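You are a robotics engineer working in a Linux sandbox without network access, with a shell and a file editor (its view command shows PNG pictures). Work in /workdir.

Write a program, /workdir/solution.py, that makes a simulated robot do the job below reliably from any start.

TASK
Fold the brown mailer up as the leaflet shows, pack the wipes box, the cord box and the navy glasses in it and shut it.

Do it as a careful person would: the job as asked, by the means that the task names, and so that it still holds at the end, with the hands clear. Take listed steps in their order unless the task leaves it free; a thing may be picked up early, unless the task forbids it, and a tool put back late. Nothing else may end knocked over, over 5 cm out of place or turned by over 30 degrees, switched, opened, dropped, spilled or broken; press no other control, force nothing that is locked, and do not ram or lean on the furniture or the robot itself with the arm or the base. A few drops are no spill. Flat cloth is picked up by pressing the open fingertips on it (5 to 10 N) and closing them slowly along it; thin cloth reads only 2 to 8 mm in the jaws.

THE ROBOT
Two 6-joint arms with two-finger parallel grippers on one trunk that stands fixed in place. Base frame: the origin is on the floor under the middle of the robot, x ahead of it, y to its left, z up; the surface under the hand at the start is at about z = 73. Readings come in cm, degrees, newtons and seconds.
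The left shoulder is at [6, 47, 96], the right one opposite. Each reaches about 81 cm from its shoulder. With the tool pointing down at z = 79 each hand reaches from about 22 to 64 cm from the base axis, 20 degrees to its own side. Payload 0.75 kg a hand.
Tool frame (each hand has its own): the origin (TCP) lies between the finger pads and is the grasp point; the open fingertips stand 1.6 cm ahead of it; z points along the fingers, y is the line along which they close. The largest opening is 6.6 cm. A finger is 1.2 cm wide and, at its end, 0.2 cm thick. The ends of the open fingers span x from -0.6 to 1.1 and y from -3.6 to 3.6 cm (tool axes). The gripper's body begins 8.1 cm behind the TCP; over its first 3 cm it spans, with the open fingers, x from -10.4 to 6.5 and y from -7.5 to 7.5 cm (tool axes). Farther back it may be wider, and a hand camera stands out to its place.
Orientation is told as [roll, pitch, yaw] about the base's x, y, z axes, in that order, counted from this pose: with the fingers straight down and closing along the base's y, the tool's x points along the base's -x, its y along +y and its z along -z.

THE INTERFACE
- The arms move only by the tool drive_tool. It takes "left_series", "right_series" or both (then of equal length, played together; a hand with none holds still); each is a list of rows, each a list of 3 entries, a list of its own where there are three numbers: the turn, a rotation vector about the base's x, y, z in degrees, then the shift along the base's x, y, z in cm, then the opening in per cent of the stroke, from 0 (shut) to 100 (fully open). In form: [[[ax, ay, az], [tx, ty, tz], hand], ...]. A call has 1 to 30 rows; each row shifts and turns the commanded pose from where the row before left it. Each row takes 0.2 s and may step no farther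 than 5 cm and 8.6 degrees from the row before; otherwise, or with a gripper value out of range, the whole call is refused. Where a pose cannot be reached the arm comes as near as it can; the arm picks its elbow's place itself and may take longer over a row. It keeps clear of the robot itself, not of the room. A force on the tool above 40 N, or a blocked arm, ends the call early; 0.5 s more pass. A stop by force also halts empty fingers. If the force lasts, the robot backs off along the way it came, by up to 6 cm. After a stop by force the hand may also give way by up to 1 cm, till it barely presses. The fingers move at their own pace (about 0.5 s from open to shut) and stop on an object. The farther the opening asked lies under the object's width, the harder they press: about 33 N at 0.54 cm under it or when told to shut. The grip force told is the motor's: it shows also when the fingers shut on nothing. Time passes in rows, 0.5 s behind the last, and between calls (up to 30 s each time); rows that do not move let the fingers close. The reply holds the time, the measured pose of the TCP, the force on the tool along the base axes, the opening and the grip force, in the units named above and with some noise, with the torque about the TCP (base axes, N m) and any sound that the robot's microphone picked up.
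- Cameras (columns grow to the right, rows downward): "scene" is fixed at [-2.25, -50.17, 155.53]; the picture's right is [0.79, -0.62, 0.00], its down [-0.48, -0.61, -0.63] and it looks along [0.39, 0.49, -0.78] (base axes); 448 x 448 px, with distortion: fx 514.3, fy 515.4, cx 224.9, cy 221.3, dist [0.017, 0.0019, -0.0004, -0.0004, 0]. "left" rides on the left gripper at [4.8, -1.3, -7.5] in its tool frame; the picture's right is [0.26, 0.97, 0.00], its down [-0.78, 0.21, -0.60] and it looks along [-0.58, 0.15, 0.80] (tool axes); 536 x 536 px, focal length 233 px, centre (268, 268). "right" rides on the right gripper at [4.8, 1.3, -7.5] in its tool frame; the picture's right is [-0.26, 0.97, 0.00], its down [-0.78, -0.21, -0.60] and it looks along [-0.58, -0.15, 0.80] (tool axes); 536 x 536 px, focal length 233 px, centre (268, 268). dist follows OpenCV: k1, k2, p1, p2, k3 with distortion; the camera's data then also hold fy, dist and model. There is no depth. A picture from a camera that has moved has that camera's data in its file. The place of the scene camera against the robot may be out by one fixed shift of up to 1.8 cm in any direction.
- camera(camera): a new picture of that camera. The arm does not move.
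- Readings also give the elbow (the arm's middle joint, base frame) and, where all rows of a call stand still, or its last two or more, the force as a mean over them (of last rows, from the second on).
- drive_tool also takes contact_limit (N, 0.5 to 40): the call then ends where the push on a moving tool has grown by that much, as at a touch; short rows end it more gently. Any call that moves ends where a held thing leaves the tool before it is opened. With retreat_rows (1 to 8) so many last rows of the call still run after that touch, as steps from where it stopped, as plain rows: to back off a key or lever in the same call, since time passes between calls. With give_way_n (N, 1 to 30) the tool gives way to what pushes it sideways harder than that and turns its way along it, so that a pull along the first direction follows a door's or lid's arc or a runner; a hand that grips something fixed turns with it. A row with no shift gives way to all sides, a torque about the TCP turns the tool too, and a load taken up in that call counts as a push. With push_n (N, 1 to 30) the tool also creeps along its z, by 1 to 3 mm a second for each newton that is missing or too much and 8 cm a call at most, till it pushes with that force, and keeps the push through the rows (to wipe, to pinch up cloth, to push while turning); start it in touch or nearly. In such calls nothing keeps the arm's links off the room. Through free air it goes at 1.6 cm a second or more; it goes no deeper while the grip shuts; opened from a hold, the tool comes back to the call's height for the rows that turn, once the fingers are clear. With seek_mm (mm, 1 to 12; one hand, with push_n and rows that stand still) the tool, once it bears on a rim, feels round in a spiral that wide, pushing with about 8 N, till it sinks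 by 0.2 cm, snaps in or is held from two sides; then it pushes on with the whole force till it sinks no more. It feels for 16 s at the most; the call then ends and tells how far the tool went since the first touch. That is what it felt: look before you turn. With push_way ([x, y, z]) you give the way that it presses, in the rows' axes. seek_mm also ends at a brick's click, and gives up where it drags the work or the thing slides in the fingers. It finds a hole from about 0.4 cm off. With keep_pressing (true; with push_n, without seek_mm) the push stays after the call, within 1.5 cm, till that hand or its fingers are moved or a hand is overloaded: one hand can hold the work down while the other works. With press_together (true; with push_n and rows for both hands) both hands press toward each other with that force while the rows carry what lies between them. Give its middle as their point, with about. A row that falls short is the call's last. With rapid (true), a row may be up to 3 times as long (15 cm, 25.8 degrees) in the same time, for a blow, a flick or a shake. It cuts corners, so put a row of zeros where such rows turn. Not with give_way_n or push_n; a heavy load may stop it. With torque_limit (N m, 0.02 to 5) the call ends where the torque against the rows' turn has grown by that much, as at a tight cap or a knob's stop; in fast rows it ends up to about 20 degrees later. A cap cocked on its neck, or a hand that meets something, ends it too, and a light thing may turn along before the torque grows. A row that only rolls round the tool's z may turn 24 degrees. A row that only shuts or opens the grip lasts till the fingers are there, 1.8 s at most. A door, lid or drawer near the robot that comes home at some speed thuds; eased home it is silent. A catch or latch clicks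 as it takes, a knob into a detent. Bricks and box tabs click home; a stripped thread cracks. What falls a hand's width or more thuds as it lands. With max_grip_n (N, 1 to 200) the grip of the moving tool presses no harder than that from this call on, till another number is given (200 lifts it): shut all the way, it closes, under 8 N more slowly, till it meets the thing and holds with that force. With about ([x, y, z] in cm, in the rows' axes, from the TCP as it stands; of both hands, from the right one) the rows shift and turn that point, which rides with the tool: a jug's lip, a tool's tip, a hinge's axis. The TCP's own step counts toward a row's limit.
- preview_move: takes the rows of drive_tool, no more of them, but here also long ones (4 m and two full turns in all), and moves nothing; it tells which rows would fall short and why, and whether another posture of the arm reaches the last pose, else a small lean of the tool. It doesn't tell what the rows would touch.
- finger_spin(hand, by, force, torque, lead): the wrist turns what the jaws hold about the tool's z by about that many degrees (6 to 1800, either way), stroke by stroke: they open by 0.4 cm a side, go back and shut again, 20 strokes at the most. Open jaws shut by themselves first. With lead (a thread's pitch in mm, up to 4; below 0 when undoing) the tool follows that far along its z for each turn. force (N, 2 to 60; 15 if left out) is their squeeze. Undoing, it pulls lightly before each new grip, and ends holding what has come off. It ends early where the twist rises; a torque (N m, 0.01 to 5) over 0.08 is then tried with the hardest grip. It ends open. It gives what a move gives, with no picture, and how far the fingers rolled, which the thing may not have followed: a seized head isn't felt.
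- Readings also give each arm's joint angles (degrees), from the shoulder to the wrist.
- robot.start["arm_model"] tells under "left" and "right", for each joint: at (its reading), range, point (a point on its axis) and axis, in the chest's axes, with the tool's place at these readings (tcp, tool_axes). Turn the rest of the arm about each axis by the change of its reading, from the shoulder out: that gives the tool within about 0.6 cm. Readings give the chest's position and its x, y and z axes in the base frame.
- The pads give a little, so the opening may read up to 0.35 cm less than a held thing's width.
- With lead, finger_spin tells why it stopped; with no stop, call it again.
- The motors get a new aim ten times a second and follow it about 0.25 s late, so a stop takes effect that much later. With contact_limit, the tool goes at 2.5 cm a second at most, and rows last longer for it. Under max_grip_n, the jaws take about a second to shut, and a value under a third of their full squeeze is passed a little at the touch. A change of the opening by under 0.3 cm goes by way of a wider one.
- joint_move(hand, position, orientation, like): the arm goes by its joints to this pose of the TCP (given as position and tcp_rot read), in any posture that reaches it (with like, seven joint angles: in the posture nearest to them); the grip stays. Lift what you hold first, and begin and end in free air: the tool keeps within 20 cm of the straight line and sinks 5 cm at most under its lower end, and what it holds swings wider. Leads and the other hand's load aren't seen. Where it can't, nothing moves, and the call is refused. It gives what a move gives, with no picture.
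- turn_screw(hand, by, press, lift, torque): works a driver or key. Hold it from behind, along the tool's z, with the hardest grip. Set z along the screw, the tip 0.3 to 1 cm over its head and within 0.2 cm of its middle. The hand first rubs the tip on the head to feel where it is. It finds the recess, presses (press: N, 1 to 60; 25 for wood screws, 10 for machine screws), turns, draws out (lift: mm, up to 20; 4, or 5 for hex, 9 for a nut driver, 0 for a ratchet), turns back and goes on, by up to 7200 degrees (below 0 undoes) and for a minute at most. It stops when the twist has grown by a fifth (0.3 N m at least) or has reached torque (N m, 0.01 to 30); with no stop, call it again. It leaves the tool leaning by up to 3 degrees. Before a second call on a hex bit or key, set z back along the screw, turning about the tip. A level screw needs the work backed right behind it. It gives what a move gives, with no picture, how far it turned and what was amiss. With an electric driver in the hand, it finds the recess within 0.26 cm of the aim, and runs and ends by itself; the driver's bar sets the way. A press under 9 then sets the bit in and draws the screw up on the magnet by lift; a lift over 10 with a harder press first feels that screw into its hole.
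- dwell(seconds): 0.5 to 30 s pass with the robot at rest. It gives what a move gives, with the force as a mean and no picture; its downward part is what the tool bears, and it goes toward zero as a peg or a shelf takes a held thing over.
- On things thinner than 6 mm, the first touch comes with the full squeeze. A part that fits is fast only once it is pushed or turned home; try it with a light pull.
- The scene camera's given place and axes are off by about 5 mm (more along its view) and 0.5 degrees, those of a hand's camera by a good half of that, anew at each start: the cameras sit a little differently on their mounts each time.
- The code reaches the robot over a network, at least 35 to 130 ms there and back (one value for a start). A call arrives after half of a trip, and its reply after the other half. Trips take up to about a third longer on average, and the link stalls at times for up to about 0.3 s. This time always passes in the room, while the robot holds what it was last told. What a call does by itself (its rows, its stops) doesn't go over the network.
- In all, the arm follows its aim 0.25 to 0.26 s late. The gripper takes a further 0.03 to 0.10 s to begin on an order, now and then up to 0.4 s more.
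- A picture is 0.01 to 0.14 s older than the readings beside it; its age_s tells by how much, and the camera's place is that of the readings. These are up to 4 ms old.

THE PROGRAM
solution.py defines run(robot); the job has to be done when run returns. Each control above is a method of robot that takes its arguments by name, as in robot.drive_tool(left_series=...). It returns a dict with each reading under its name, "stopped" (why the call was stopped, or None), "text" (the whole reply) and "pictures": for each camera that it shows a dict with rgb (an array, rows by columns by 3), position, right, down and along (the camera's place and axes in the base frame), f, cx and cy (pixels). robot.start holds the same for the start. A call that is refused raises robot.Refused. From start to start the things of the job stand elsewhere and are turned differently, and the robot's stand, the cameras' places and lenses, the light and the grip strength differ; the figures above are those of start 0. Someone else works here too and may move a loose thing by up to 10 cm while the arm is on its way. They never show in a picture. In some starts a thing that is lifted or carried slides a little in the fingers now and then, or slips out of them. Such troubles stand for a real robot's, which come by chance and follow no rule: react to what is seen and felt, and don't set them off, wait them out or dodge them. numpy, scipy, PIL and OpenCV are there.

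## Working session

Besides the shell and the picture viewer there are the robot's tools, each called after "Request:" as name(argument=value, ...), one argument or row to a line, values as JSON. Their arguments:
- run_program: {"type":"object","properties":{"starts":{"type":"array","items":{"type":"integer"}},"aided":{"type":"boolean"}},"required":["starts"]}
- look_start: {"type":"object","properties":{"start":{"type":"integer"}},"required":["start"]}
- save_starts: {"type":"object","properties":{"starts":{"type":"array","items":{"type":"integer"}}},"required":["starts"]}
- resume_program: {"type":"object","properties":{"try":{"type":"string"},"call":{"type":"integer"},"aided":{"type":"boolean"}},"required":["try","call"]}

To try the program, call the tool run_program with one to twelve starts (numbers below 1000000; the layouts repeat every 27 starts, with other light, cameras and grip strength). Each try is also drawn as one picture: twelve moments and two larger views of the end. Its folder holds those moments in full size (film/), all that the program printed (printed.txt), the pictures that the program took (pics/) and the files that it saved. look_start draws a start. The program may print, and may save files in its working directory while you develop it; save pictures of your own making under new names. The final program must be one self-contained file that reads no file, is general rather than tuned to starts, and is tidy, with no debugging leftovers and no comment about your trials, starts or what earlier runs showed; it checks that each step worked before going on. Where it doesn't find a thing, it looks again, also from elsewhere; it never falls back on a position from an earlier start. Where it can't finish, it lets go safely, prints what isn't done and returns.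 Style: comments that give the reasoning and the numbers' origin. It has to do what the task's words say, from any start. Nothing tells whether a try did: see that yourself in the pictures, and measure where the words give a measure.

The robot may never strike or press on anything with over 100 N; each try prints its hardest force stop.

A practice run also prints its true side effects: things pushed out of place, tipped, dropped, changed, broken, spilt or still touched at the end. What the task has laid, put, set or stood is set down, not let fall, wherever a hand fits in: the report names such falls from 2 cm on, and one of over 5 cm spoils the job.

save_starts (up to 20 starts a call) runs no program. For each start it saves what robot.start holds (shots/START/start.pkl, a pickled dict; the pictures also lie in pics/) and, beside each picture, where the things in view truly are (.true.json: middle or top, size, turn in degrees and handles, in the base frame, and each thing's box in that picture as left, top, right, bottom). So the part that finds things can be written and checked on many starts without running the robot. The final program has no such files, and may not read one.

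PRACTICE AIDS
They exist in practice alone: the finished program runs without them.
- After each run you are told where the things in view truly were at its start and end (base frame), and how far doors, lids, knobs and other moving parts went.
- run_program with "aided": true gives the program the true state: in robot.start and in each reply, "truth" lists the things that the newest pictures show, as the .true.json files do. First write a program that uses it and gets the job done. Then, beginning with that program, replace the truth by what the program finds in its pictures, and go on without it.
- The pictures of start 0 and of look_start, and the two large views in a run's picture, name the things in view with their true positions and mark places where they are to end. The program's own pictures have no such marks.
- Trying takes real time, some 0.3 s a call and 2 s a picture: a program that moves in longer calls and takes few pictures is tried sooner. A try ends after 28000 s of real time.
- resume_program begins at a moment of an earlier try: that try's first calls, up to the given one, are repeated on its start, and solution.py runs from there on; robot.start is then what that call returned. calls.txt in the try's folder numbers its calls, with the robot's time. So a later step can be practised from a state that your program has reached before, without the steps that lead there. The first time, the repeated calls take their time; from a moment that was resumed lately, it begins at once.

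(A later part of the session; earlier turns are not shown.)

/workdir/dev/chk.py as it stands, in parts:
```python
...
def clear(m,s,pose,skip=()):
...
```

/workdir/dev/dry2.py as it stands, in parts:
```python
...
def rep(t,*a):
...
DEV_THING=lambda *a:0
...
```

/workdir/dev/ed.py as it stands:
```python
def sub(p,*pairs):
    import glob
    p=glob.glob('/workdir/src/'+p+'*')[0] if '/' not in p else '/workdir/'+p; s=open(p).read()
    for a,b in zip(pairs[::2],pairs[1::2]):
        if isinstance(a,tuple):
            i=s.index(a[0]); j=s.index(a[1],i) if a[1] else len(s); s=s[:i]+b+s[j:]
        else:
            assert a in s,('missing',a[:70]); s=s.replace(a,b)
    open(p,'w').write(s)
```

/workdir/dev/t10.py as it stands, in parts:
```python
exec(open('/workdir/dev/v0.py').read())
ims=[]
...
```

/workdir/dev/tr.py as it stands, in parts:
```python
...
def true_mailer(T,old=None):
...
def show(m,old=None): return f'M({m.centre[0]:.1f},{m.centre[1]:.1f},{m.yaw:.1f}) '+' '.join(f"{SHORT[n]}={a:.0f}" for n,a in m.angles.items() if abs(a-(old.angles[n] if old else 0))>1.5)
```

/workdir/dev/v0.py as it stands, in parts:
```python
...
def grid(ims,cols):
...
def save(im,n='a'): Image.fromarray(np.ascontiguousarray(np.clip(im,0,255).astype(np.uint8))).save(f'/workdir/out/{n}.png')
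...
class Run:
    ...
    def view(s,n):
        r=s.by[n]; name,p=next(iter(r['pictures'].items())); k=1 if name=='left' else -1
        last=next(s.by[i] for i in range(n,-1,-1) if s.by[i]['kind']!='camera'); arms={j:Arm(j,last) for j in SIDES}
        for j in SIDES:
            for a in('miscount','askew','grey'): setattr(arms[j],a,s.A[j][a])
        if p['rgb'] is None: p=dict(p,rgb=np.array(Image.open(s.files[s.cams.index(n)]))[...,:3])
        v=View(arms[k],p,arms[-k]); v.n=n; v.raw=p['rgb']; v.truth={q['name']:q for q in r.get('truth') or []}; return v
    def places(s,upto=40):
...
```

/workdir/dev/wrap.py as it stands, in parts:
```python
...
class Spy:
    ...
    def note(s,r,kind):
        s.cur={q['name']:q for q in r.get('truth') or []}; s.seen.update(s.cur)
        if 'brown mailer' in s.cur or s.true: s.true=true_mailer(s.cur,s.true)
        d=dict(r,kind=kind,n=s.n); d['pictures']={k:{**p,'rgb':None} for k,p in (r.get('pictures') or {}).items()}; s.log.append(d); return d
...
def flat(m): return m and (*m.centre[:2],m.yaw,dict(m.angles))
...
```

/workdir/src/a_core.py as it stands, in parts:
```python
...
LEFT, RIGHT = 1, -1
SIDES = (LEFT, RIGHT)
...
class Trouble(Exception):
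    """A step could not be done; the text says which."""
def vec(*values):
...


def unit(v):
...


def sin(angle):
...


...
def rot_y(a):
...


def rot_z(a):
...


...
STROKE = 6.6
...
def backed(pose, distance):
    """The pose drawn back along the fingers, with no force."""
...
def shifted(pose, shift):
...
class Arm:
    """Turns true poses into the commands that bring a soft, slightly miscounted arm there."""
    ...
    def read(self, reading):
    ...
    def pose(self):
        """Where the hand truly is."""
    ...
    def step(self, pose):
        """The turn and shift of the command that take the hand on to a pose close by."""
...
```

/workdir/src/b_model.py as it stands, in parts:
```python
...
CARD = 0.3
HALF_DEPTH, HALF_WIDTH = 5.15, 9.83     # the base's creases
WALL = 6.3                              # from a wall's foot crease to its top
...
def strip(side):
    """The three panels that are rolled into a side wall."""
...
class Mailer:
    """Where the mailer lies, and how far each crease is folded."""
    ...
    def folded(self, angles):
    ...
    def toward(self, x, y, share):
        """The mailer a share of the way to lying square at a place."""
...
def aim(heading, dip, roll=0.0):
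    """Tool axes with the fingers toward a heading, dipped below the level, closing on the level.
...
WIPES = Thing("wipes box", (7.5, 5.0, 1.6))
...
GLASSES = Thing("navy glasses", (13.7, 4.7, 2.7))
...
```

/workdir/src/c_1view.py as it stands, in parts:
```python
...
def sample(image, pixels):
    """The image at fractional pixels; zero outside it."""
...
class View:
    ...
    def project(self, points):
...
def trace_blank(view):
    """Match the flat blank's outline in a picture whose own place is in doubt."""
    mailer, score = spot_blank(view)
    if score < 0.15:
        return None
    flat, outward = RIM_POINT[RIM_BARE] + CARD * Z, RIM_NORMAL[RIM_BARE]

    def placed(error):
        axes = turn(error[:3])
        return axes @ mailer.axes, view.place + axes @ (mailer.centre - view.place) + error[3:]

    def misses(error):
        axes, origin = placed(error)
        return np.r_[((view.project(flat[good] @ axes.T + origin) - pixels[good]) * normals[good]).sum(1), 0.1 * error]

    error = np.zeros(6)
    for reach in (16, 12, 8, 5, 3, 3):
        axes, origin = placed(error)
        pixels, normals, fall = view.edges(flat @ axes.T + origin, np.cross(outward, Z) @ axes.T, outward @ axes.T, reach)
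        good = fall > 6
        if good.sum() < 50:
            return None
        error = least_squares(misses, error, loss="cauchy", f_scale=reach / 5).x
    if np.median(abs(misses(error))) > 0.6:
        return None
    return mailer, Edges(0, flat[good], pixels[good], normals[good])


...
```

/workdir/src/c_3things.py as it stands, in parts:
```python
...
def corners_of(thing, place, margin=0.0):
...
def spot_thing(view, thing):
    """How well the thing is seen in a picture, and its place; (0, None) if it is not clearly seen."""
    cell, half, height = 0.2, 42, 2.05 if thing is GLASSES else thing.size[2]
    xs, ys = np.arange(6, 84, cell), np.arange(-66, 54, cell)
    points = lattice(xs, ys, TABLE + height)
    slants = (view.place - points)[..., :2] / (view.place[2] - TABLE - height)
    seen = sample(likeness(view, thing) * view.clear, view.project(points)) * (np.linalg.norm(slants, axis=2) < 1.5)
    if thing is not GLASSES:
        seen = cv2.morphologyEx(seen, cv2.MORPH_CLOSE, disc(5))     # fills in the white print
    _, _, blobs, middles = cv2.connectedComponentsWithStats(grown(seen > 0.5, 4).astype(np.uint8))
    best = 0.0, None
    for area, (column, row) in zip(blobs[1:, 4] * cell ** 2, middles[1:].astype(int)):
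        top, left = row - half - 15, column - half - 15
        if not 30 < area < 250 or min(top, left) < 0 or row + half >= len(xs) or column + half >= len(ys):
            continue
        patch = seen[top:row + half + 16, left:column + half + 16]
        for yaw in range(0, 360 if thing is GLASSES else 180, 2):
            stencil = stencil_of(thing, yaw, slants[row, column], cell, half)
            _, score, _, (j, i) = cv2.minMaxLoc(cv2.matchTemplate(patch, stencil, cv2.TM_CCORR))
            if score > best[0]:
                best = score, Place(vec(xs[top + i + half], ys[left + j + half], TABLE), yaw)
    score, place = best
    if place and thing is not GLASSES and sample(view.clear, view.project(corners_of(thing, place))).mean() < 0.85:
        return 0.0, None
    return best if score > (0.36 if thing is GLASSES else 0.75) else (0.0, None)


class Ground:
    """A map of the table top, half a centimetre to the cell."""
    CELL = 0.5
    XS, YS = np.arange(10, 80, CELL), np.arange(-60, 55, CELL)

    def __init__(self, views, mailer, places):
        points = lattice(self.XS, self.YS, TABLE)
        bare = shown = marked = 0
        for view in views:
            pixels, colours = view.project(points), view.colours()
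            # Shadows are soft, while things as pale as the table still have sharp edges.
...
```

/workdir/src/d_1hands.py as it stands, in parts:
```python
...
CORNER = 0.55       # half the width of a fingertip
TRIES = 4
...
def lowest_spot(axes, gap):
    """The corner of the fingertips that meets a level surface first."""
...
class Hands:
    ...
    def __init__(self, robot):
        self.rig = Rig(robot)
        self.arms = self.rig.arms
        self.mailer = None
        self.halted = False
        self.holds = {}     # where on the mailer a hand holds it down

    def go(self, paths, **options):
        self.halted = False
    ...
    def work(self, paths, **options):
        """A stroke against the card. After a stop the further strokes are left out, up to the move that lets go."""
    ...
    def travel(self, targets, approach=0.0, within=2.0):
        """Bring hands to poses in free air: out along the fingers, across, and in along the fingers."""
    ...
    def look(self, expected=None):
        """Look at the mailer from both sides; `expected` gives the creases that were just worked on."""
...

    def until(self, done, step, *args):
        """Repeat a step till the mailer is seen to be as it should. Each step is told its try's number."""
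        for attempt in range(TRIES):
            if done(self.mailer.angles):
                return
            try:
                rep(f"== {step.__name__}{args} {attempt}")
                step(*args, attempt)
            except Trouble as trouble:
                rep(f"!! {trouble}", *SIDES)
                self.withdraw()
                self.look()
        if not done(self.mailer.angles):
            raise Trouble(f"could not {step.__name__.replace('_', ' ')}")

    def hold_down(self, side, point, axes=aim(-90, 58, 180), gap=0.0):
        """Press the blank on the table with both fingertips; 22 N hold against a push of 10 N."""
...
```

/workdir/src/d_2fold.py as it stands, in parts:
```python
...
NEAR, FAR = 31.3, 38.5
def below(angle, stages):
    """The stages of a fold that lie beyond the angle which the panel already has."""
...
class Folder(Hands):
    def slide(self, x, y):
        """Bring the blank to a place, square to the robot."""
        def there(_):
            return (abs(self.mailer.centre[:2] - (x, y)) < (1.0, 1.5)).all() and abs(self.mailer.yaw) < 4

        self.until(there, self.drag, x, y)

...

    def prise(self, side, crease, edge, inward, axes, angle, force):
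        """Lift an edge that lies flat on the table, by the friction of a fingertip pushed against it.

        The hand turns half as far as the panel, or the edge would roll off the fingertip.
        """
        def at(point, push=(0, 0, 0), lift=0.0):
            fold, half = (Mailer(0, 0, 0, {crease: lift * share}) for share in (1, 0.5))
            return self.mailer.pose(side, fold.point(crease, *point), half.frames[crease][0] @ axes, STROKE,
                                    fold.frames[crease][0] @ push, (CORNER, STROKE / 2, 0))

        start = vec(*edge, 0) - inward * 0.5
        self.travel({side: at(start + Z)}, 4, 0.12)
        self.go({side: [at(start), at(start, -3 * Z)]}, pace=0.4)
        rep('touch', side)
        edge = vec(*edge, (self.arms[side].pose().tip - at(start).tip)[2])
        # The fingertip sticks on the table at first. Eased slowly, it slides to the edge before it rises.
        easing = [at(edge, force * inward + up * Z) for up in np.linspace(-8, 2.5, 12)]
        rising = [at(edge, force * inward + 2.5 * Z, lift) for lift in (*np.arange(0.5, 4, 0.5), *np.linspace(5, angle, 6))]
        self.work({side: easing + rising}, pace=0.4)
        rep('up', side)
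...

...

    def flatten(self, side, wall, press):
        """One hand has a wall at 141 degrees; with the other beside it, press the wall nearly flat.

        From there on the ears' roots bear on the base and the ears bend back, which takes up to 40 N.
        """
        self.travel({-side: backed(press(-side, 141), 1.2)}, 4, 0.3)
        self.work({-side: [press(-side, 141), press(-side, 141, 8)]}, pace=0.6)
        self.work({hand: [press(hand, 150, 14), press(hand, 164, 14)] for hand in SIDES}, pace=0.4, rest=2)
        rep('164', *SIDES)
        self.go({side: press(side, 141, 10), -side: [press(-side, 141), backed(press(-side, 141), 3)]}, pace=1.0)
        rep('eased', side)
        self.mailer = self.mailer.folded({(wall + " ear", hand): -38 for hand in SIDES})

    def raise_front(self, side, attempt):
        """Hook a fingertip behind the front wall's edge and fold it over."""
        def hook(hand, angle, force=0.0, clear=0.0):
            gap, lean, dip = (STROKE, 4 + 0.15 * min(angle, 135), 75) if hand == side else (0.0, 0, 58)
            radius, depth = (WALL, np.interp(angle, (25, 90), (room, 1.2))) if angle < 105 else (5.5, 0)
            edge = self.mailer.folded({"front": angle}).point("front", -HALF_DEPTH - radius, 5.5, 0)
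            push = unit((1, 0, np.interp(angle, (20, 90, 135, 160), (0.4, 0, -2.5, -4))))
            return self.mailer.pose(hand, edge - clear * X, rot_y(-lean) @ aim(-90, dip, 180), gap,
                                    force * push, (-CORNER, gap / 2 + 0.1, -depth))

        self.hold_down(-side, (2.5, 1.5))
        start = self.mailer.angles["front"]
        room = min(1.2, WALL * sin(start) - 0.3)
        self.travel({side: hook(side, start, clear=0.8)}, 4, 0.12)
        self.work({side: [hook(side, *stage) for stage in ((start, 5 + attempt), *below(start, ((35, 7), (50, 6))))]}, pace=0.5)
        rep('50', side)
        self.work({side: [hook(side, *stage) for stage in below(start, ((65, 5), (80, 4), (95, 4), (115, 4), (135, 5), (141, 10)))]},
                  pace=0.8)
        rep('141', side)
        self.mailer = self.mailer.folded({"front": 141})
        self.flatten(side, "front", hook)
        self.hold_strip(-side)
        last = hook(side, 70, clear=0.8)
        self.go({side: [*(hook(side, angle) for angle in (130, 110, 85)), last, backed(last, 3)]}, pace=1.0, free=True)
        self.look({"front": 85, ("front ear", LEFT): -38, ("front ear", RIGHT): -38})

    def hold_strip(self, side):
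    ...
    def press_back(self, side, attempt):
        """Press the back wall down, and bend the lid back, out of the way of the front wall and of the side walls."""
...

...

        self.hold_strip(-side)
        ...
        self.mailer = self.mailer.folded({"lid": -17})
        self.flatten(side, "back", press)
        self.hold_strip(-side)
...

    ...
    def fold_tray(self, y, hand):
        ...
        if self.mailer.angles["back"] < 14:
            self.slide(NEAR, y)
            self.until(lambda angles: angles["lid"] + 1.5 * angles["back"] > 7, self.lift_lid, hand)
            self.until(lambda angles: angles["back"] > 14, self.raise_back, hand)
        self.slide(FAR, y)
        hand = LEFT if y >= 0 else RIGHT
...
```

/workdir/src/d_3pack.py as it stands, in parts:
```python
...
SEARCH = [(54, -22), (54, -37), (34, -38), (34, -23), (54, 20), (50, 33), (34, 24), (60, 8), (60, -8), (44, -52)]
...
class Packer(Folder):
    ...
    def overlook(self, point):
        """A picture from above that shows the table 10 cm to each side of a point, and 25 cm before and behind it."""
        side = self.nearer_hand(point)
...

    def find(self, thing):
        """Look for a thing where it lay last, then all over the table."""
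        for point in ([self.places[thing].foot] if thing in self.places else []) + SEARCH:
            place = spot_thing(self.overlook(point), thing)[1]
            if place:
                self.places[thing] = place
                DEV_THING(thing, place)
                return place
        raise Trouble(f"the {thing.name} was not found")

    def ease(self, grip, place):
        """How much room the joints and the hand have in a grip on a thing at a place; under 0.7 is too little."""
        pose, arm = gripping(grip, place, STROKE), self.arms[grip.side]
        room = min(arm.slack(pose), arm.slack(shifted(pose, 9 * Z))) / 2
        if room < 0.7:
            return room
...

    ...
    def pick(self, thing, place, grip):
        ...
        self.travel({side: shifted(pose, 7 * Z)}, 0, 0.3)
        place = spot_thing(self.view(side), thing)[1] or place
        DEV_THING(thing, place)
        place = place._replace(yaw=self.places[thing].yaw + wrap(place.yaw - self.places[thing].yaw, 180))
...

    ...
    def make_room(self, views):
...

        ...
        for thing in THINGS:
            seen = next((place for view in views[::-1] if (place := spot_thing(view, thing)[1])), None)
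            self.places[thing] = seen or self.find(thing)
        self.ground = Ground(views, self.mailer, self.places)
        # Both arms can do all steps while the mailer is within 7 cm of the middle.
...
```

```bash
cd /workdir && cat > dev/calls.py <<'E'
# calls.py RUN a b : per call truth + hand state
exec(open('/workdir/dev/v0.py').read())
R=Run(sys.argv[1]); a,b=int(sys.argv[2]),int(sys.argv[3]); t=None; old=None
for r in R.L:
    T={q['name']:q for q in r.get('truth') or []}
    if 'brown mailer' in T or t: t=true_mailer(T,t)
    if a<=r['n']<=b and r['kind']!='camera':
        o=f"{r['n']} t{r['time_s']:.0f}"
        f0,f1=R.frame; c=rot_z(f1[2]-f0[2])@(t.centre-vec(*f0[:2],73))+vec(*f1[:2],73); m=Mailer(*c[:2],t.yaw+f1[2]-f0[2],t.angles)
        for k in SIDES:
            arm=Arm(k,r); arm.miscount=R.A[k]['miscount']; p=arm.pose()
            o+=f" {arm.name[0]}{((p.tip-m.centre)@m.axes).round(1)} F{(arm.force@m.axes).round().astype(int)}"
        print(' '.join((o+' '+show(m,old)+f" tilt{T.get('brown mailer',{}).get('tilt')}").split()).replace('[ ','[')); old=m
E
python3 dev/calls.py 70_3 153 158; for s in 1 8 11 21 25; do ./r 70_$s raise_front 5 150 | tail -3; done; grep -n "def raise_front" -A28 dev/d_job_066.bak | head -5; ls runs/069_start0
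```

```text
153 t283 l[2.8 1.4 0.4] F[0 5 22] r[-6.2 -4.6 4.6] F[-8 -2 -1] M(37.7,-3.0,1.7) f=46 b=27 l=16 tilt0
154 t287 l[2.8 1.4 0.4] F[0 3 22] r[1.5 -4.8 5. ] F[-5 -1 8] M(37.7,-3.0,1.7) f=138 feL=-5 feR=-5 tilt0
155 t290 l[-1.2 5.8 5. ] F[-1 2 1] r[1.5 -4.9 4.8] F[-3 0 6] M(37.9,-3.2,2.5) f=140 feL=-9 feR=-9 tilt0
156 t291 l[-2.3 5.6 3.3] F[-2 2 1] r[0.9 -4.9 4.6] F[-3 1 3] M(39.0,-3.3,0.4) f=138 feL=-7 feR=-7 tilt0
157 t293 l[-8.1 5.7 0.3] F[-3 1 1] r[-2.9 -6.2 1.6] F[-1 -1 1] M(44.7,-3.8,-10.2) f=86 feL=1 feR=-1 tilt0
158 t296 l[-9.3 5.8 6.5] F[3 -2 -1] r[-3.9 -6.2 3.9] F[1 1 -2] M(44.7,-3.8,-10.4) f=80 tilt0
133 141: l p[1.8 4.6 5.1] e[-0.3 -0.4 -0.1] F[-6 1 7] g6.44 | f=138 feL=-5 feR=-5
136 164: l p[3.3 5.3 3.1] e[0.1 0.4 -0.2] F[-5 4 15] g6.39 r p[0.1 -6.2 0.3] e[-0.1 -1.2 -1.8] F[-3 -2 3] g0.0 | M(42.3,3.8,7.2) b=24
137 eased: l p[2. 6. 4.] e[-0. 1. -1.2] F[1 -1 -2] g6.43 | M(43.2,4.1,6.1) f=81 feL=-1 feR=-0 tilt19
118 141: l p[1.6 4.8 5. ] e[-0.4 -0.2 -0.2] F[-4 0 10] g6.51 | f=138 feL=-5 feR=-5
121 164: l p[3.3 5.4 3.3] e[0.2 0.5 -0.1] F[-6 6 19] g6.45 r p[0.1 -6.2 0.3] e[-0.1 -1.2 -1.8] F[-4 -5 6] g0.0 | M(41.8,2.0,11.4) f=141 b=24 feL=-9 fe
122 eased: l p[2.1 6.3 3.6] e[0. 1.3 -1.7] F[1 -3 -1] g6.51 | M(42.8,2.4,8.3) f=82 feL=-1 feR=-1 tilt14
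123 141: l p[1.6 4.7 5.2] e[-0.4 -0.3 -0.1] F[-4 0 10] g6.48 | f=138 feL=-5 feR=-5
126 164: l p[3.3 5.4 3.6] e[0.2 0.4 0.3] F[-10 10 25] g6.46 r p[0.1 -5.8 1.4] e[-0.1 -0.8 -0.7] F[-9 -10 18] g0.0 | M(41.1,1.5,7.1) f=147 feL=-20 feR=
127 eased: l p[2.1 5.9 4. ] e[0. 1. -1.2] F[2 -2 -1] g6.5 | M(42.9,1.8,3.1) f=86 b=24 feL=-7 feR=-7 tilt2
119 141: l p[1.5 4.7 4.9] e[-0.6 -0.3 -0.3] F[-6 2 10] g6.4 | M(38.2,0.8,-0.8) f=139 feL=-6 feR=-6
122 164: l p[3. 6.5 1.4] e[-0.1 1.5 -1.9] F[-2 3 2] g6.38 r p[0.2 -6.3 0.3] e[0. -1.2 -1.8] F[-2 -2 2] g0.0 | M(45.4,1.1,9.5) f=84 b=28 feL=-0 feR=1
123 eased: l p[2.2 6.3 3.6] e[0.2 1.3 -1.6] F[1 -2 -2] g6.38 | f=72
129 141: l p[1.4 4.8 4.9] e[-0.7 -0.1 -0.4] F[-6 2 10] g6.39 | f=139 feL=-6 feR=-6
132 164: l p[3.1 6.7 1.4] e[-0. 1.8 -1.9] F[-1 2 2] g6.39 r p[0.1 -6.2 0.4] e[-0.1 -1.1 -1.7] F[-2 -1 2] g0.0 | M(44.9,1.0,9.6) f=88 feL=-1 feR=1
133 eased: l p[2.1 6.4 3.6] e[-0. 1.4 -1.6] F[1 -2 -1] g6.38 | f=76
151:    def raise_front(self, side=LEFT):
152-        self.hold_down(-side, (2.5, 1.5))
153-        self.look()
154-        mailer, angle = self.mailer, self.mailer.angles["front"]
155-
calls.txt
film
film.png
log.pkl
looks.pkl
pics
printed.txt
rep.txt
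solution.py
states.pkl
```

```bash
cd /workdir && sed -n '/def raise_front/,/def hold_strip/p;/def press_back/,/def hold_base/p' runs/069_start0/solution.py; for s in 0 3 11; do ./r 69_$s raise_front 6 150 | grep -E '16[0-9]:|135:'; ./r 69_$s press_back 8 190; done
```

```text
    def raise_front(self, side, attempt):
        """Hook a fingertip behind the front wall's edge and fold it over, nearly flat."""
        def hook(angle, force=0.0, clear=0.0):
            radius, depth = (WALL, np.interp(angle, (25, 90), (room, 1.2))) if angle < 105 else (5.2, 0)
            edge = self.mailer.folded({"front": angle}).point("front", -HALF_DEPTH - radius, 5.5, 0)
            push = unit((np.interp(angle, (135, 165), (1, 0.2)), 0, np.interp(angle, (20, 90, 135), (0.4, 0, -1.5))))
            return self.mailer.pose(side, edge - clear * X, rot_y(-4 - 0.15 * min(angle, 135)) @ aim(-90, 75, 180),
                                    STROKE, force * push, (-CORNER, STROKE / 2 + 0.1, -depth))

        self.hold_down(-side, (2.5, 1.5))
        start = self.mailer.angles["front"]
        room = min(1.2, WALL * sin(start) - 0.3)
        self.travel({side: hook(start, clear=0.8)}, 4, 0.12)
        self.go({side: [hook(start, 5), *(hook(*stage) for stage in below(start, ((35, 7), (50, 6))))]}, pace=0.5)
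        rep('50', side)
        # From 135 degrees on the ears meet the side walls and bend back, which takes the last 17 N.
        stages = below(start, ((65, 5), (80, 4), (95, 4), (115, 4), (135, 5), (163, 22 + attempt)))
        self.go({side: [hook(*stage) for stage in stages]}, pace=0.8, rest=3)
        rep('163', side)
        last = hook(62, clear=0.8)
        self.go({side: [hook(135), hook(110), hook(85), last, backed(last, 3)]}, pace=1.5, free=True)
        self.look({"front": 89, ("front ear", LEFT): -36, ("front ear", RIGHT): -36})

    def hold_strip(self, side):
    def press_back(self, side, attempt):
        """Press the back wall down nearly flat.

        Meanwhile the other hand bends the lid back, out of the way of the front wall and of the side walls.
        """
        def press(angle, force=0.0, clear=0.0):
            v, heading, dip, roll = (np.interp(angle, (75, 100, 120, 140), row) for row in (
                (7.6, 6.8, 5.5, 5.5), (-110, -114, -122, -135), (32, 38, 48, 58), (0, 0, -6, -12)))
            point = self.mailer.folded({"back": angle}).point("back", 10.6, v, -0.25) + clear * X
            return self.mailer.pose(side, point, aim(heading, dip, roll),
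                                    push=force * unit((-1, 0, np.interp(angle, (90, 135, 160), (0, -2.5, -4)))))

        def behind_lid(back, lid, depth=2.0, clear=0.0):
            point = self.mailer.folded({"back": back, "lid": lid}).point("lid", 23.4, 8.1, 1.5 + clear)
            return self.mailer.pose(-side, point, aim(-94, 27), spot=(0, 0, -depth))

        self.hold_strip(-side)
        start, lid = self.mailer.angles["back"], min(self.mailer.angles["lid"], 13)
        self.travel({side: press(min(start, 75), clear=1.8)}, 7, 0.3)
        self.go({side: [press(75, 1, 0.8), press(100, 2), press(120, 3), press(135, 5), press(141, 10)]}, pace=0.8)
        rep('141', side)
        before, self.mailer = self.mailer, self.mailer.folded({"back": 141, "lid": lid})
        self.travel({-side: behind_lid(141, lid, -1, 0.8)}, 5, 0.3)
        self.go({-side: [behind_lid(141, lid, 2, 0.8), *(behind_lid(*angles) for angles in (
                    (141, -15), (141, -35), (141, -54), (141, -35), (146, -24), (160, -28)))],
                 side: [press(*stage) for stage in (
                    (141, 10), (141, 14), (141, 16), (141, 18), (141, 13), (146, 14), (162, 24 + attempt))]},
                pace=1.2, rest=4)
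        rep('162', *SIDES)
        self.go({-side: [behind_lid(140, -14, 2, 0.8), behind_lid(140, -14, -8, 0.8)], side: press(140, 8)}, pace=1.5)
        rep('lid off', side)
        self.go({side: [press(135, 3), press(120, 1), press(100), press(78, clear=1.2)]}, pace=1.2, free=True)
        self.mailer = before
        self.look({"back": 88, "lid": -16, ("back ear", LEFT): -30, ("back ear", RIGHT): -30})

    def hold_base(self, side):
141 163: l p[2.8 4.8 3.3] e[-0. -0.2 -0. ] F[-5 1 24] g6.48 | f=161 feL=-76 feR=-76
163 == press_back(1,) 0 t296 |
165 141: l p[1.6 5.7 3.7] e[0.4 0.2 -0.2] F[3 0 8] g0.0 | b=138 beL=-2 beR=-2
168 162: l p[0.7 5.6 2.8] e[0.6 0.1 0.6] F[7 3 34] g0.0 r p[-10. -6.4 9.4] e[-0.1 -0.1 -0. ] F[1 1 1] g0.0 | M(37.1,0.6,1.9) b=150 l=-19 t=-1 beL=-30
169 lid off: l p[1.1 5.5 3.9] e[-0.1 -0. -0. ] F[-2 3 2] g0.0 | M(36.6,0.5,2.2) b=132 beL=-13
176 look: | M(35.4,0.9,10.3) b=84 l=-16 beR=-13
176 == fold_ear(-1, 'back') 0 t326 |
179 held: l p[-0.1 3.3 0.2] e[0. 0.1 -0.1] F[3 -3 20] g0.0 |
183 160: r p[3.9 -6.8 2.5] e[0.1 0.1 -0.1] F[-3 -1 2] g0.0 | b=68 beR=147
196 == press_back(-1,) 0 t355 |
198 141: r p[1.7 -5.7 3.9] e[0.5 -0.2 -0. ] F[3 -1 8] g0.0 | b=138 beL=-2 beR=-2
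201 162: l p[-10. 6.4 9.2] e[-0.1 0.1 -0.2] F[0 0 1] g0.0 r p[0.7 -5.8 3.1] e[0.6 -0.3 0.9] F[8 0 24] g0.0 | M(40.3,-2.2,7.8) b=148 l=-19 t=-1 beR=-25
202 lid off: r p[1.1 -5.8 3.3] e[-0.1 -0.3 -0.6] F[-1 -2 5] g0.0 | b=142 beR=-16
209 look: | M(38.8,-2.9,-2.3) b=83 l=-15 beL=-10 beR=-10
209 == fold_ear(1, 'back') 0 t386 |
211 held: r p[-0.2 -3.2 0.4] e[-0.1 0.1 0.1] F[0 -1 22] g0.0 |
216 160: l p[4.1 7. 3. ] e[0.3 0.1 0.4] F[-3 2 2] g0.0 | b=68 beL=147
122 163: l p[2.5 4.7 3.4] e[-0.3 -0.2 0. ] F[-8 4 28] g6.48 | f=160 feL=-72 feR=-72
156 == press_back(1,) 0 t293 |
158 141: l p[1.5 5.5 3.8] e[0.3 0. -0.1] F[3 1 10] g0.0 | b=138 beL=-2 wL=1 beR=-2
161 162: l p[0.7 5.6 3. ] e[0.6 0.1 0.8] F[6 3 29] g0.0 r p[-10. -6.4 9.3] e[-0.1 -0. -0.1] F[0 1 1] g0.0 | M(37.4,1.0,0.7) b=150 l=-19 t=-1 beL=-29
162 lid off: l p[0.9 5.4 3.9] e[-0.3 -0.1 -0.1] F[1 0 1] g0.0 | M(36.8,0.9,0.7) b=135 beL=-12
169 look: | M(35.6,1.5,8.5) b=84 l=-16 beR=-12
169 == fold_ear(-1, 'back') 0 t322 |
171 held: l p[-0. 3.3 0.4] e[0.1 0.1 0.1] F[-2 2 21] g0.0 |
175 160: r p[3.9 -7. 2.6] e[0.1 -0.1 0. ] F[-3 -1 1] g0.0 | b=69 beR=144
```

```bash
cd /workdir
./r 70_13 . 12 150; cat > /tmp/a.py <<'E'
exec(open('/workdir/dev/v0.py').read())
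R=Run('70_13'); P,T=R.places(); print(P['wipes box'],R.cams)
ims=[]
for n in R.cams[16:22]:
    v=R.view(n); c=v.project(corners_of(WIPES,P['wipes box'])); sl=(v.place-P['wipes box'].foot); 
    print(n,v.place,np.hypot(*sl[:2])/(sl[2]-1.6),c.mean(0),sample(v.clear,c).mean(),spot_thing(v,WIPES)[0])
    ims.append(v.raw*(0.6+0.4*v.clear[...,None]))
save(grid(ims[:2],2))
E
python3 /tmp/a.py
```

```text
cal 16 15
25 calibrated: | M(30.8,-3.3,-26.8)
57 ABORT the wipes box was not found: |
Place(foot=array([ 65.89, -27.35,  73.  ]), yaw=np.float64(-80.8317022970223)) [2, 3, 5, 6, 8, 9, 12, 13, 15, 16, 18, 19, 21, 22, 24, 25, 27, 29, 31, 33, 35, 37, 39, 41, 43, 45, 47, 49, 51, 53, 55, 57]
27 [ 55.26 -16.84  98.48] 0.6258834319792238 [392.86 179.23] 0.75 0.0
29 [ 55.69 -32.31  98.3 ] 0.47864337358866543 [403.56 -75.8 ] 0.25 0.0
31 [ 35.22 -32.54  99.06] 1.2719726381841001 [ 790.51 -210.41] 0.0 0.0
33 [ 35.18 -17.69  98.34] 1.355773360697039 [637.2  109.69] 0.0 0.0
35 [53.9  15.14 98.63] 1.8369817565895472 [  -13634.09 -1171107.26] 0.0 0.0
37 [51.51 28.6  98.57] 2.409480908844355 [   15722.29 -1422904.51] 0.0 0.0
```

View /workdir/out/a.png

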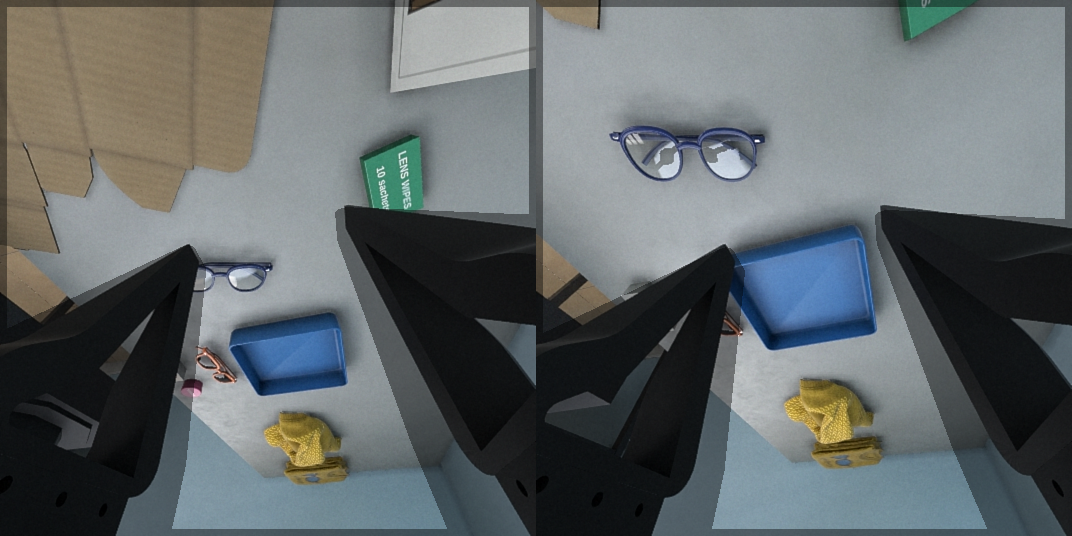

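```bash
cd /workdir && cat > /tmp/e.py <<'E'
exec(open('/workdir/dev/ed.py').read())
sub('c_3','''    """How well the thing is seen in a picture, and its place; (0, None) if it is not clearly seen."""''',
'''    """Whether a thing is seen whole in a picture, and its place if at least a part of it shows."""''',
('    if place and thing is not GLASSES and sample','\n\nclass Ground'),
'''    if score < 0.15:
        return False, None
    if thing is GLASSES:
        return score > 0.36, place
    return score > 0.75 and sample(view.clear, view.project(corners_of(thing, place))).mean() > 0.85, place
''')
sub('d_3','10 cm to each side','8 cm to each side',
('    def find(self','    def ease'),'''    def find(self, thing):
        """Look for a thing where it lay last, then wherever a part of it shows, then all over the table."""
        points, followed = ([self.places[thing].foot] if thing in self.places else []) + SEARCH, []
        while points:
            whole, place = spot_thing(self.overlook(points.pop(0)), thing)
            if whole:
                self.places[thing] = place
                DEV_THING(thing, place)
                return place
            if place and len(followed) < 8 and all(np.linalg.norm(place.foot - foot) > 3 for foot in followed):
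                followed.append(place.foot)
                points.insert(0, place.foot)
        raise Trouble(f"the {thing.name} was not found")

''',
'''        place = spot_thing(self.view(side), thing)[1] or place
''','''        whole, seen = spot_thing(self.view(side), thing)
        place = seen if whole else place
''',
'''            seen = next((place for view in views[::-1] if (place := spot_thing(view, thing)[1])), None)
            self.places[thing] = seen or self.find(thing)
''','''            sightings = (spot_thing(view, thing) for view in views[::-1])
            self.places[thing] = next((place for whole, place in sightings if whole), None) or self.find(thing)
''')
sub('d_1','''        self.holds = {}     # where on the mailer a hand holds it down
''','''        self.holds = {}     # where on the mailer a hand holds it down
        self.spot = None    # where the mailer has to lie for the work in hand
''','''                rep(f"== {step.__name__}{args} {attempt}")
''','''                rep(f"== {step.__name__}{args} {attempt}")
                self.realign()
''',
'''    def until(self''','''    def realign(self):
        """Bring the mailer to its spot, square to the robot. The arms reach all of it only within these bounds."""
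        for attempt in range(TRIES if self.spot else 0):
            ahead, aside = self.mailer.centre[:2] - self.spot
            if -1.1 < ahead < 1.4 and abs(aside) < 2 and abs(self.mailer.yaw) < 6:
                return
            self.drag(attempt)

    def drag(self, attempt):
        """Slide the mailer under the fingertips: pressed on a side that lies flat, or on the top of one that stands."""
        def pressing(side, share):
            mailer = start.toward(*self.spot, share)
            outer, top, _ = (start.angles[name] for name in strip(side))
            if start.angles["back"] < 5:
                point = (8, 12, CARD)
            elif outer < 15:
                point = (0, 15.3, CARD)
            else:
                point = (-1.2, 9.5, WALL + CARD) if top > 70 else (-0.3, 6.5, CARD)
            axes = aim(-90 - side * mailer.yaw, 68 if start.angles["back"] < 45 or outer >= 15 else 55, 180)
            return mailer.pose(side, vec(*point) + 0.2 * Z, axes)

        start = self.mailer
        self.travel({side: shifted(pressing(side, 0), 1.5 * Z) for side in SIDES}, 6, 0.3)
        paths, load = {}, -(10 + 2 * attempt) * Z
        for side in SIDES:
            poses = [pressing(side, share) for share in np.linspace(0, 1, 5)]
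            way = poses[-1].tip - poses[-2].tip
            pull = (5.0 + attempt) * way / (np.linalg.norm(way) + 0.05)
            paths[side] = [poses[0], poses[0]._replace(push=load), *(pose._replace(push=pull + load) for pose in poses[1:])]
        self.work(paths, pace=0.7)
        rep('dragged', *SIDES)
        self.go({side: [arm.pose()._replace(push=load), shifted(arm.pose(), 2 * Z)] for side, arm in self.arms.items()},
                pace=0.7, free=True)
        self.mailer = start.toward(*self.spot, 1)
        self.look()

    def until(self''')
sub('d_2',('    def slide(self','    def prise'),'',
('    def flatten(self','    def hold_strip'),'''    def flatten(self, side, wall, press):
        """Press a wall nearly flat.

        At 148 degrees the ears' roots bear on the base, and it takes some 30 N at the wall's top to bend the ears
        back. The push is raised by what the reading leaves below the 40 N that stop the robot.
        """
        arm, force = self.arms[side], 12.0
        self.work({side: [press(141, 10), press(161, force)]}, pace=0.5, rest=1)
        for _ in range(5):
            rep(f'flat {force:.0f}', side)
            if self.halted or (arm.pose().tip - press(161).tip)[2] < 0.25:
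                break
            force = min(force + 0.8 * (36 - np.linalg.norm(arm.force)), 30)
            self.work({side: press(161, force)}, rest=2)

    def raise_front(self, side, attempt):
        """Hook a fingertip behind the front wall's edge and fold it over."""
        def hook(angle, force=0.0, clear=0.0):
            radius, depth = (WALL, np.interp(angle, (25, 90), (room, 1.2))) if angle < 105 else (5.8 - 0.2 * attempt, 0)
            edge = self.mailer.folded({"front": angle}).point("front", -HALF_DEPTH - radius, 5.5, 0)
            push = unit((1, 0, np.interp(angle, (20, 90, 135, 160), (0.4, 0, -1.5, -2.5))))
            return self.mailer.pose(side, edge - clear * X, rot_y(-4 - 0.15 * min(angle, 135)) @ aim(-90, 75, 180),
                                    STROKE, force * push, (-CORNER, STROKE / 2 + 0.1, -depth))

        self.hold_down(-side, (2.8, 1.5))
        start = self.mailer.angles["front"]
        room = min(1.2, WALL * sin(start) - 0.3)
        self.travel({side: hook(start, clear=0.8)}, 4, 0.12)
        self.work({side: [hook(*stage) for stage in ((start, 5 + attempt), *below(start, ((35, 7), (50, 6))))]}, pace=0.5)
        self.work({side: [hook(*stage) for stage in below(start, ((65, 5), (80, 4), (95, 4), (115, 4), (135, 5)))]}, pace=0.8)
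        rep('135', side)
        self.flatten(side, "front", hook)
        last = hook(70, clear=0.8)
        self.go({side: [hook(135), hook(110), hook(85), last, backed(last, 3)]}, pace=1.0, free=True)
        self.look({"front": 85, ("front ear", LEFT): -37, ("front ear", RIGHT): -37})

''',
'self.hold_down(-side, (2.5, 1.5))','self.hold_down(-side, (2.8, 1.5))',
('    def press_back(self','    def hold_base'),'''    def press_back(self, side, attempt):
        """Press the back wall down, and bend the lid back, out of the way of the front wall and of the side walls."""
        def press(angle, force=0.0, clear=0.0):
            v, heading, dip, roll = (np.interp(angle, (75, 100, 120, 140), row) for row in (
                (7.6, 6.8, 5.5, 5.5), (-110, -114, -122, -135), (32, 38, 48, 58), (0, 0, -6, -12)))
            point = self.mailer.folded({"back": angle}).point("back", 11.2, v, -0.25) + clear * X
            return self.mailer.pose(side, point, aim(heading, dip, roll),
                                    push=force * unit((-1, 0, np.interp(angle, (90, 135), (0, -2.5)))))

        def behind_lid(lid, depth=2.0, clear=0.0):
            point = self.mailer.folded({"lid": lid}).point("lid", 23.4, 8.1, 1.5 + clear)
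            return self.mailer.pose(-side, point, aim(-94, 27), spot=(0, 0, -depth))

        self.hold_strip(-side)
        start, lid = self.mailer.angles["back"], min(self.mailer.angles["lid"], 13)
        self.travel({side: press(min(start, 75), clear=1.8)}, 7, 0.3)
        self.work({side: [press(75, 1, 0.8), press(100, 2), press(120, 3), press(135, 5), press(141, 10)]}, pace=0.8)
        rep('141', side)
        if lid > -6:
            self.mailer = self.mailer.folded({"back": 141, "lid": lid})
            self.travel({-side: behind_lid(lid, -1, 0.8)}, 5, 0.5)
            self.work({-side: [behind_lid(lid, 2, 0.8), *(behind_lid(angle) for angle in (-15, -35, -52 - 3 * attempt))],
                       side: [press(141, force) for force in (10, 14, 16, 18)]}, pace=1.2)
            rep('-52', *SIDES)
            self.go({-side: [behind_lid(-35), behind_lid(-12, 2, 0.8), behind_lid(-12, -3, 0.8)], side: press(143, 13)}, pace=1.5)
            self.mailer = self.mailer.folded({"lid": -17})
            self.hold_strip(-side)
        self.flatten(side, "back", press)
        self.go({side: [press(135, 3), press(120, 1), press(100), press(78, clear=1.2)]}, pace=1.0, free=True)
        self.look({"back": 88, "lid": -16, ("back ear", LEFT): -37, ("back ear", RIGHT): -37})

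''',
'def flatten(self, side, wall, press)','def flatten(self, side, press)','self.flatten(side, "front", hook)','self.flatten(side, hook)','self.flatten(side, "back", press)','self.flatten(side, press)',
'self.slide(NEAR, y)','self.spot = NEAR, y','self.slide(FAR, y)','self.spot = FAR, y')
E
python3 /tmp/e.py; cat dev/dry2.py | head -70
```

```text
# whole job with a perfect robot. python3 dev/dry2.py y0 [verbose steps]
exec(open('/workdir/dev/chk.py').read())
exec(''.join(open(f).read() for f in sorted(glob.glob('/workdir/src/[cd]_*.py'))))
import time,re
Y0=float(sys.argv[1]); VERB=sys.argv[2:]; TAG=['']; LO={}; FX={}; ROWS=[0]
class FakeRig:
    def __init__(s,robot):
        s.arms={}; s.carrying=False; s.clicks=0
        for k in SIDES:
            a=s.arms[k]=Arm.__new__(Arm); a.side=k; a.name=NAME[k]; a.miscount=np.zeros(6); a.force=np.zeros(3); a.opening=4.5
            a.pose=lambda a=a:a.goal; a.goal=Mailer(0,0,0).pose(k,(36,27,17),aim(0,80),STROKE)
    def move(s,paths,pace=3,turn_pace=7,rest=0,**kw):
        paths={k:[p] if isinstance(p,Pose) else p for k,p in paths.items()}; ROWS[0]+=3+rest
        for i in range(max(map(len,paths.values()))):
            n=1
            for k,p in paths.items():
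                a=s.arms[k]; g=p[min(i,len(p)-1)]; c=int(max(np.linalg.norm(g.tip-a.goal.tip)/pace,a.swing(a.goal,g)/turn_pace))+1; n=max(n,c)
                for sh in np.linspace(0,1,min(c,6)+1)[1:]:
                    j=a.joints_for(a.between(a.goal,g,sh)); t=np.r_[j-JOINT_LOW,JOINT_HIGH-j,j[2]-14,j[4]-14]
                    if t.min()<LO.get(TAG[0],(2,))[0]: LO[TAG[0]]=(round(t.min()),NAME[k][0]+'123456123456ew'[t.argmin()],str(((g.tip-job.mailer.centre)).round()))
                    h=hand_points(k,a.between(a.goal,g,sh)); f=h[:,0]-.5*(h[:,2]-73); FX[TAG[0]]=max(FX.get(TAG[0],(0,)),(round(f.max(),1),str(h[f.argmax()].round())))
                a.goal=g
            ROWS[0]+=n
            if any(v in TAG[0] for v in VERB):
                import io,contextlib
                b=io.StringIO()
                with contextlib.redirect_stdout(b): chk(str((s.arms[next(iter(paths))].goal.tip-job.mailer.centre).round(1)),job.mailer,{k:a.goal for k,a in s.arms.items()})
                l=b.getvalue(); bad=[m[0] for m in re.finditer(r'[\w+-]+/[a-z ]+=(-?[\d.]+)',l) if float(m[1])<(.5 if not m[0].startswith('fin') else -0.2)]+[m[0] for m in re.finditer(r'hands ([\d.]+) \S+',l) if float(m[1])<2]
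                if bad: print('   ',l.split(':')[0],*bad)
        return True
    def place(s,paths,within=0,**kw): ROWS[0]+=4*(within<.5); return s.move(paths,**kw)
Rig=FakeRig
def rep(t,*a):
    if t.startswith('=='): TAG[0]=re.sub(r'Thing\(name=|, size.*?\)\)','',t[3:])[:28]
    if any(v in TAG[0] for v in VERB): print('--',t[:40])
def DEV_ROUTE(l):
    if l['least']>3: print('route',TAG[0],NAME[l['side']],round(l['least'],1),[i for i,w in enumerate(l['ways']) if w is l['best']],(l['start'].tip-job.mailer.centre).round(),(l['end'].tip-job.mailer.centre).round(),'clear',round(job.clearance(l['side'],l['start']),1),round(job.clearance(l['side'],l['end']),1))
DEV_THING=lambda *a:0
track=lambda v,m,*b,**k:m
spot_thing=lambda v,t:(1,job.places[t])
Job.view=lambda s,k:None
job=Job(None); job.mailer=Mailer(28,-13,33); t0=time.time()
job.places={WIPES:Place(vec(54,-24,73),100),CORD:Place(vec(54,26,73),20),GLASSES:Place(vec(34,-33,73),10)}
job.fold_tray(Y0,1 if Y0>=-2 else -1); job.holds={}; job.look()
for thing in THINGS: job.until(lambda _: thing not in job.places, job.pack, thing)
job.shut()
for k,v in LO.items(): print('slack',k,*v)
print('fx',*[f'{k} {v[0]} {v[1]};' for k,v in FX.items() if v[0]>54])
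print('sim s',ROWS[0]*.2,'cpu',time.time()-t0)
```

```bash
cd /workdir && cat > /tmp/e.py <<'E'
exec(open('/workdir/dev/ed.py').read())
sub('d_1',('            if start.angles["back"] < 5:','\n        start = self.mailer'),'''            if start.angles["back"] < 5:
                point, dip, roll = (8, 12, CARD), 68, 180
            elif outer < 15:
                point, dip, roll = (0, 15.0, CARD), 68 if start.angles["back"] < 45 else 52, 180
            elif top < 70:
                point, dip, roll = (-0.3, 6.5, CARD), 68, 180
            else:
                point, dip, roll = (-1.7, 9.55, WALL + CARD), 40, 0
            axes = aim(-90 - side * mailer.yaw, dip, roll)
            return mailer.pose(side, point, axes, spot=lowest_spot(axes, 0))
''')
E
python3 /tmp/e.py; python3 dev/dry2.py 1 | tail -20; ./mk e50
```

```text
slack lift_lid(1,) 0 -2 lw [15.  8.  6.]
fx raise_back(1,) 0 56.9 [59. 18. 78.]; tip_blank(1,) 0 56.7 [62. 12. 84.]; crease_back(1,) 0 59.4 [64. 19. 82.]; press_back(1,) 0 55.1 [62. 33. 87.]; fold_ear(-1, 'back') 0 56.7 [ 61. -18.  81.]; fold_ear(1, 'back') 0 57.3 [61. 20. 80.]; pack('wipes box',) 0 58.2 [ 62. -29.  81.]; pack('cord box',) 0 64.3 [68. 29. 80.];
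sim s 836.4000000000001 cpu 3.6343274116516113
```

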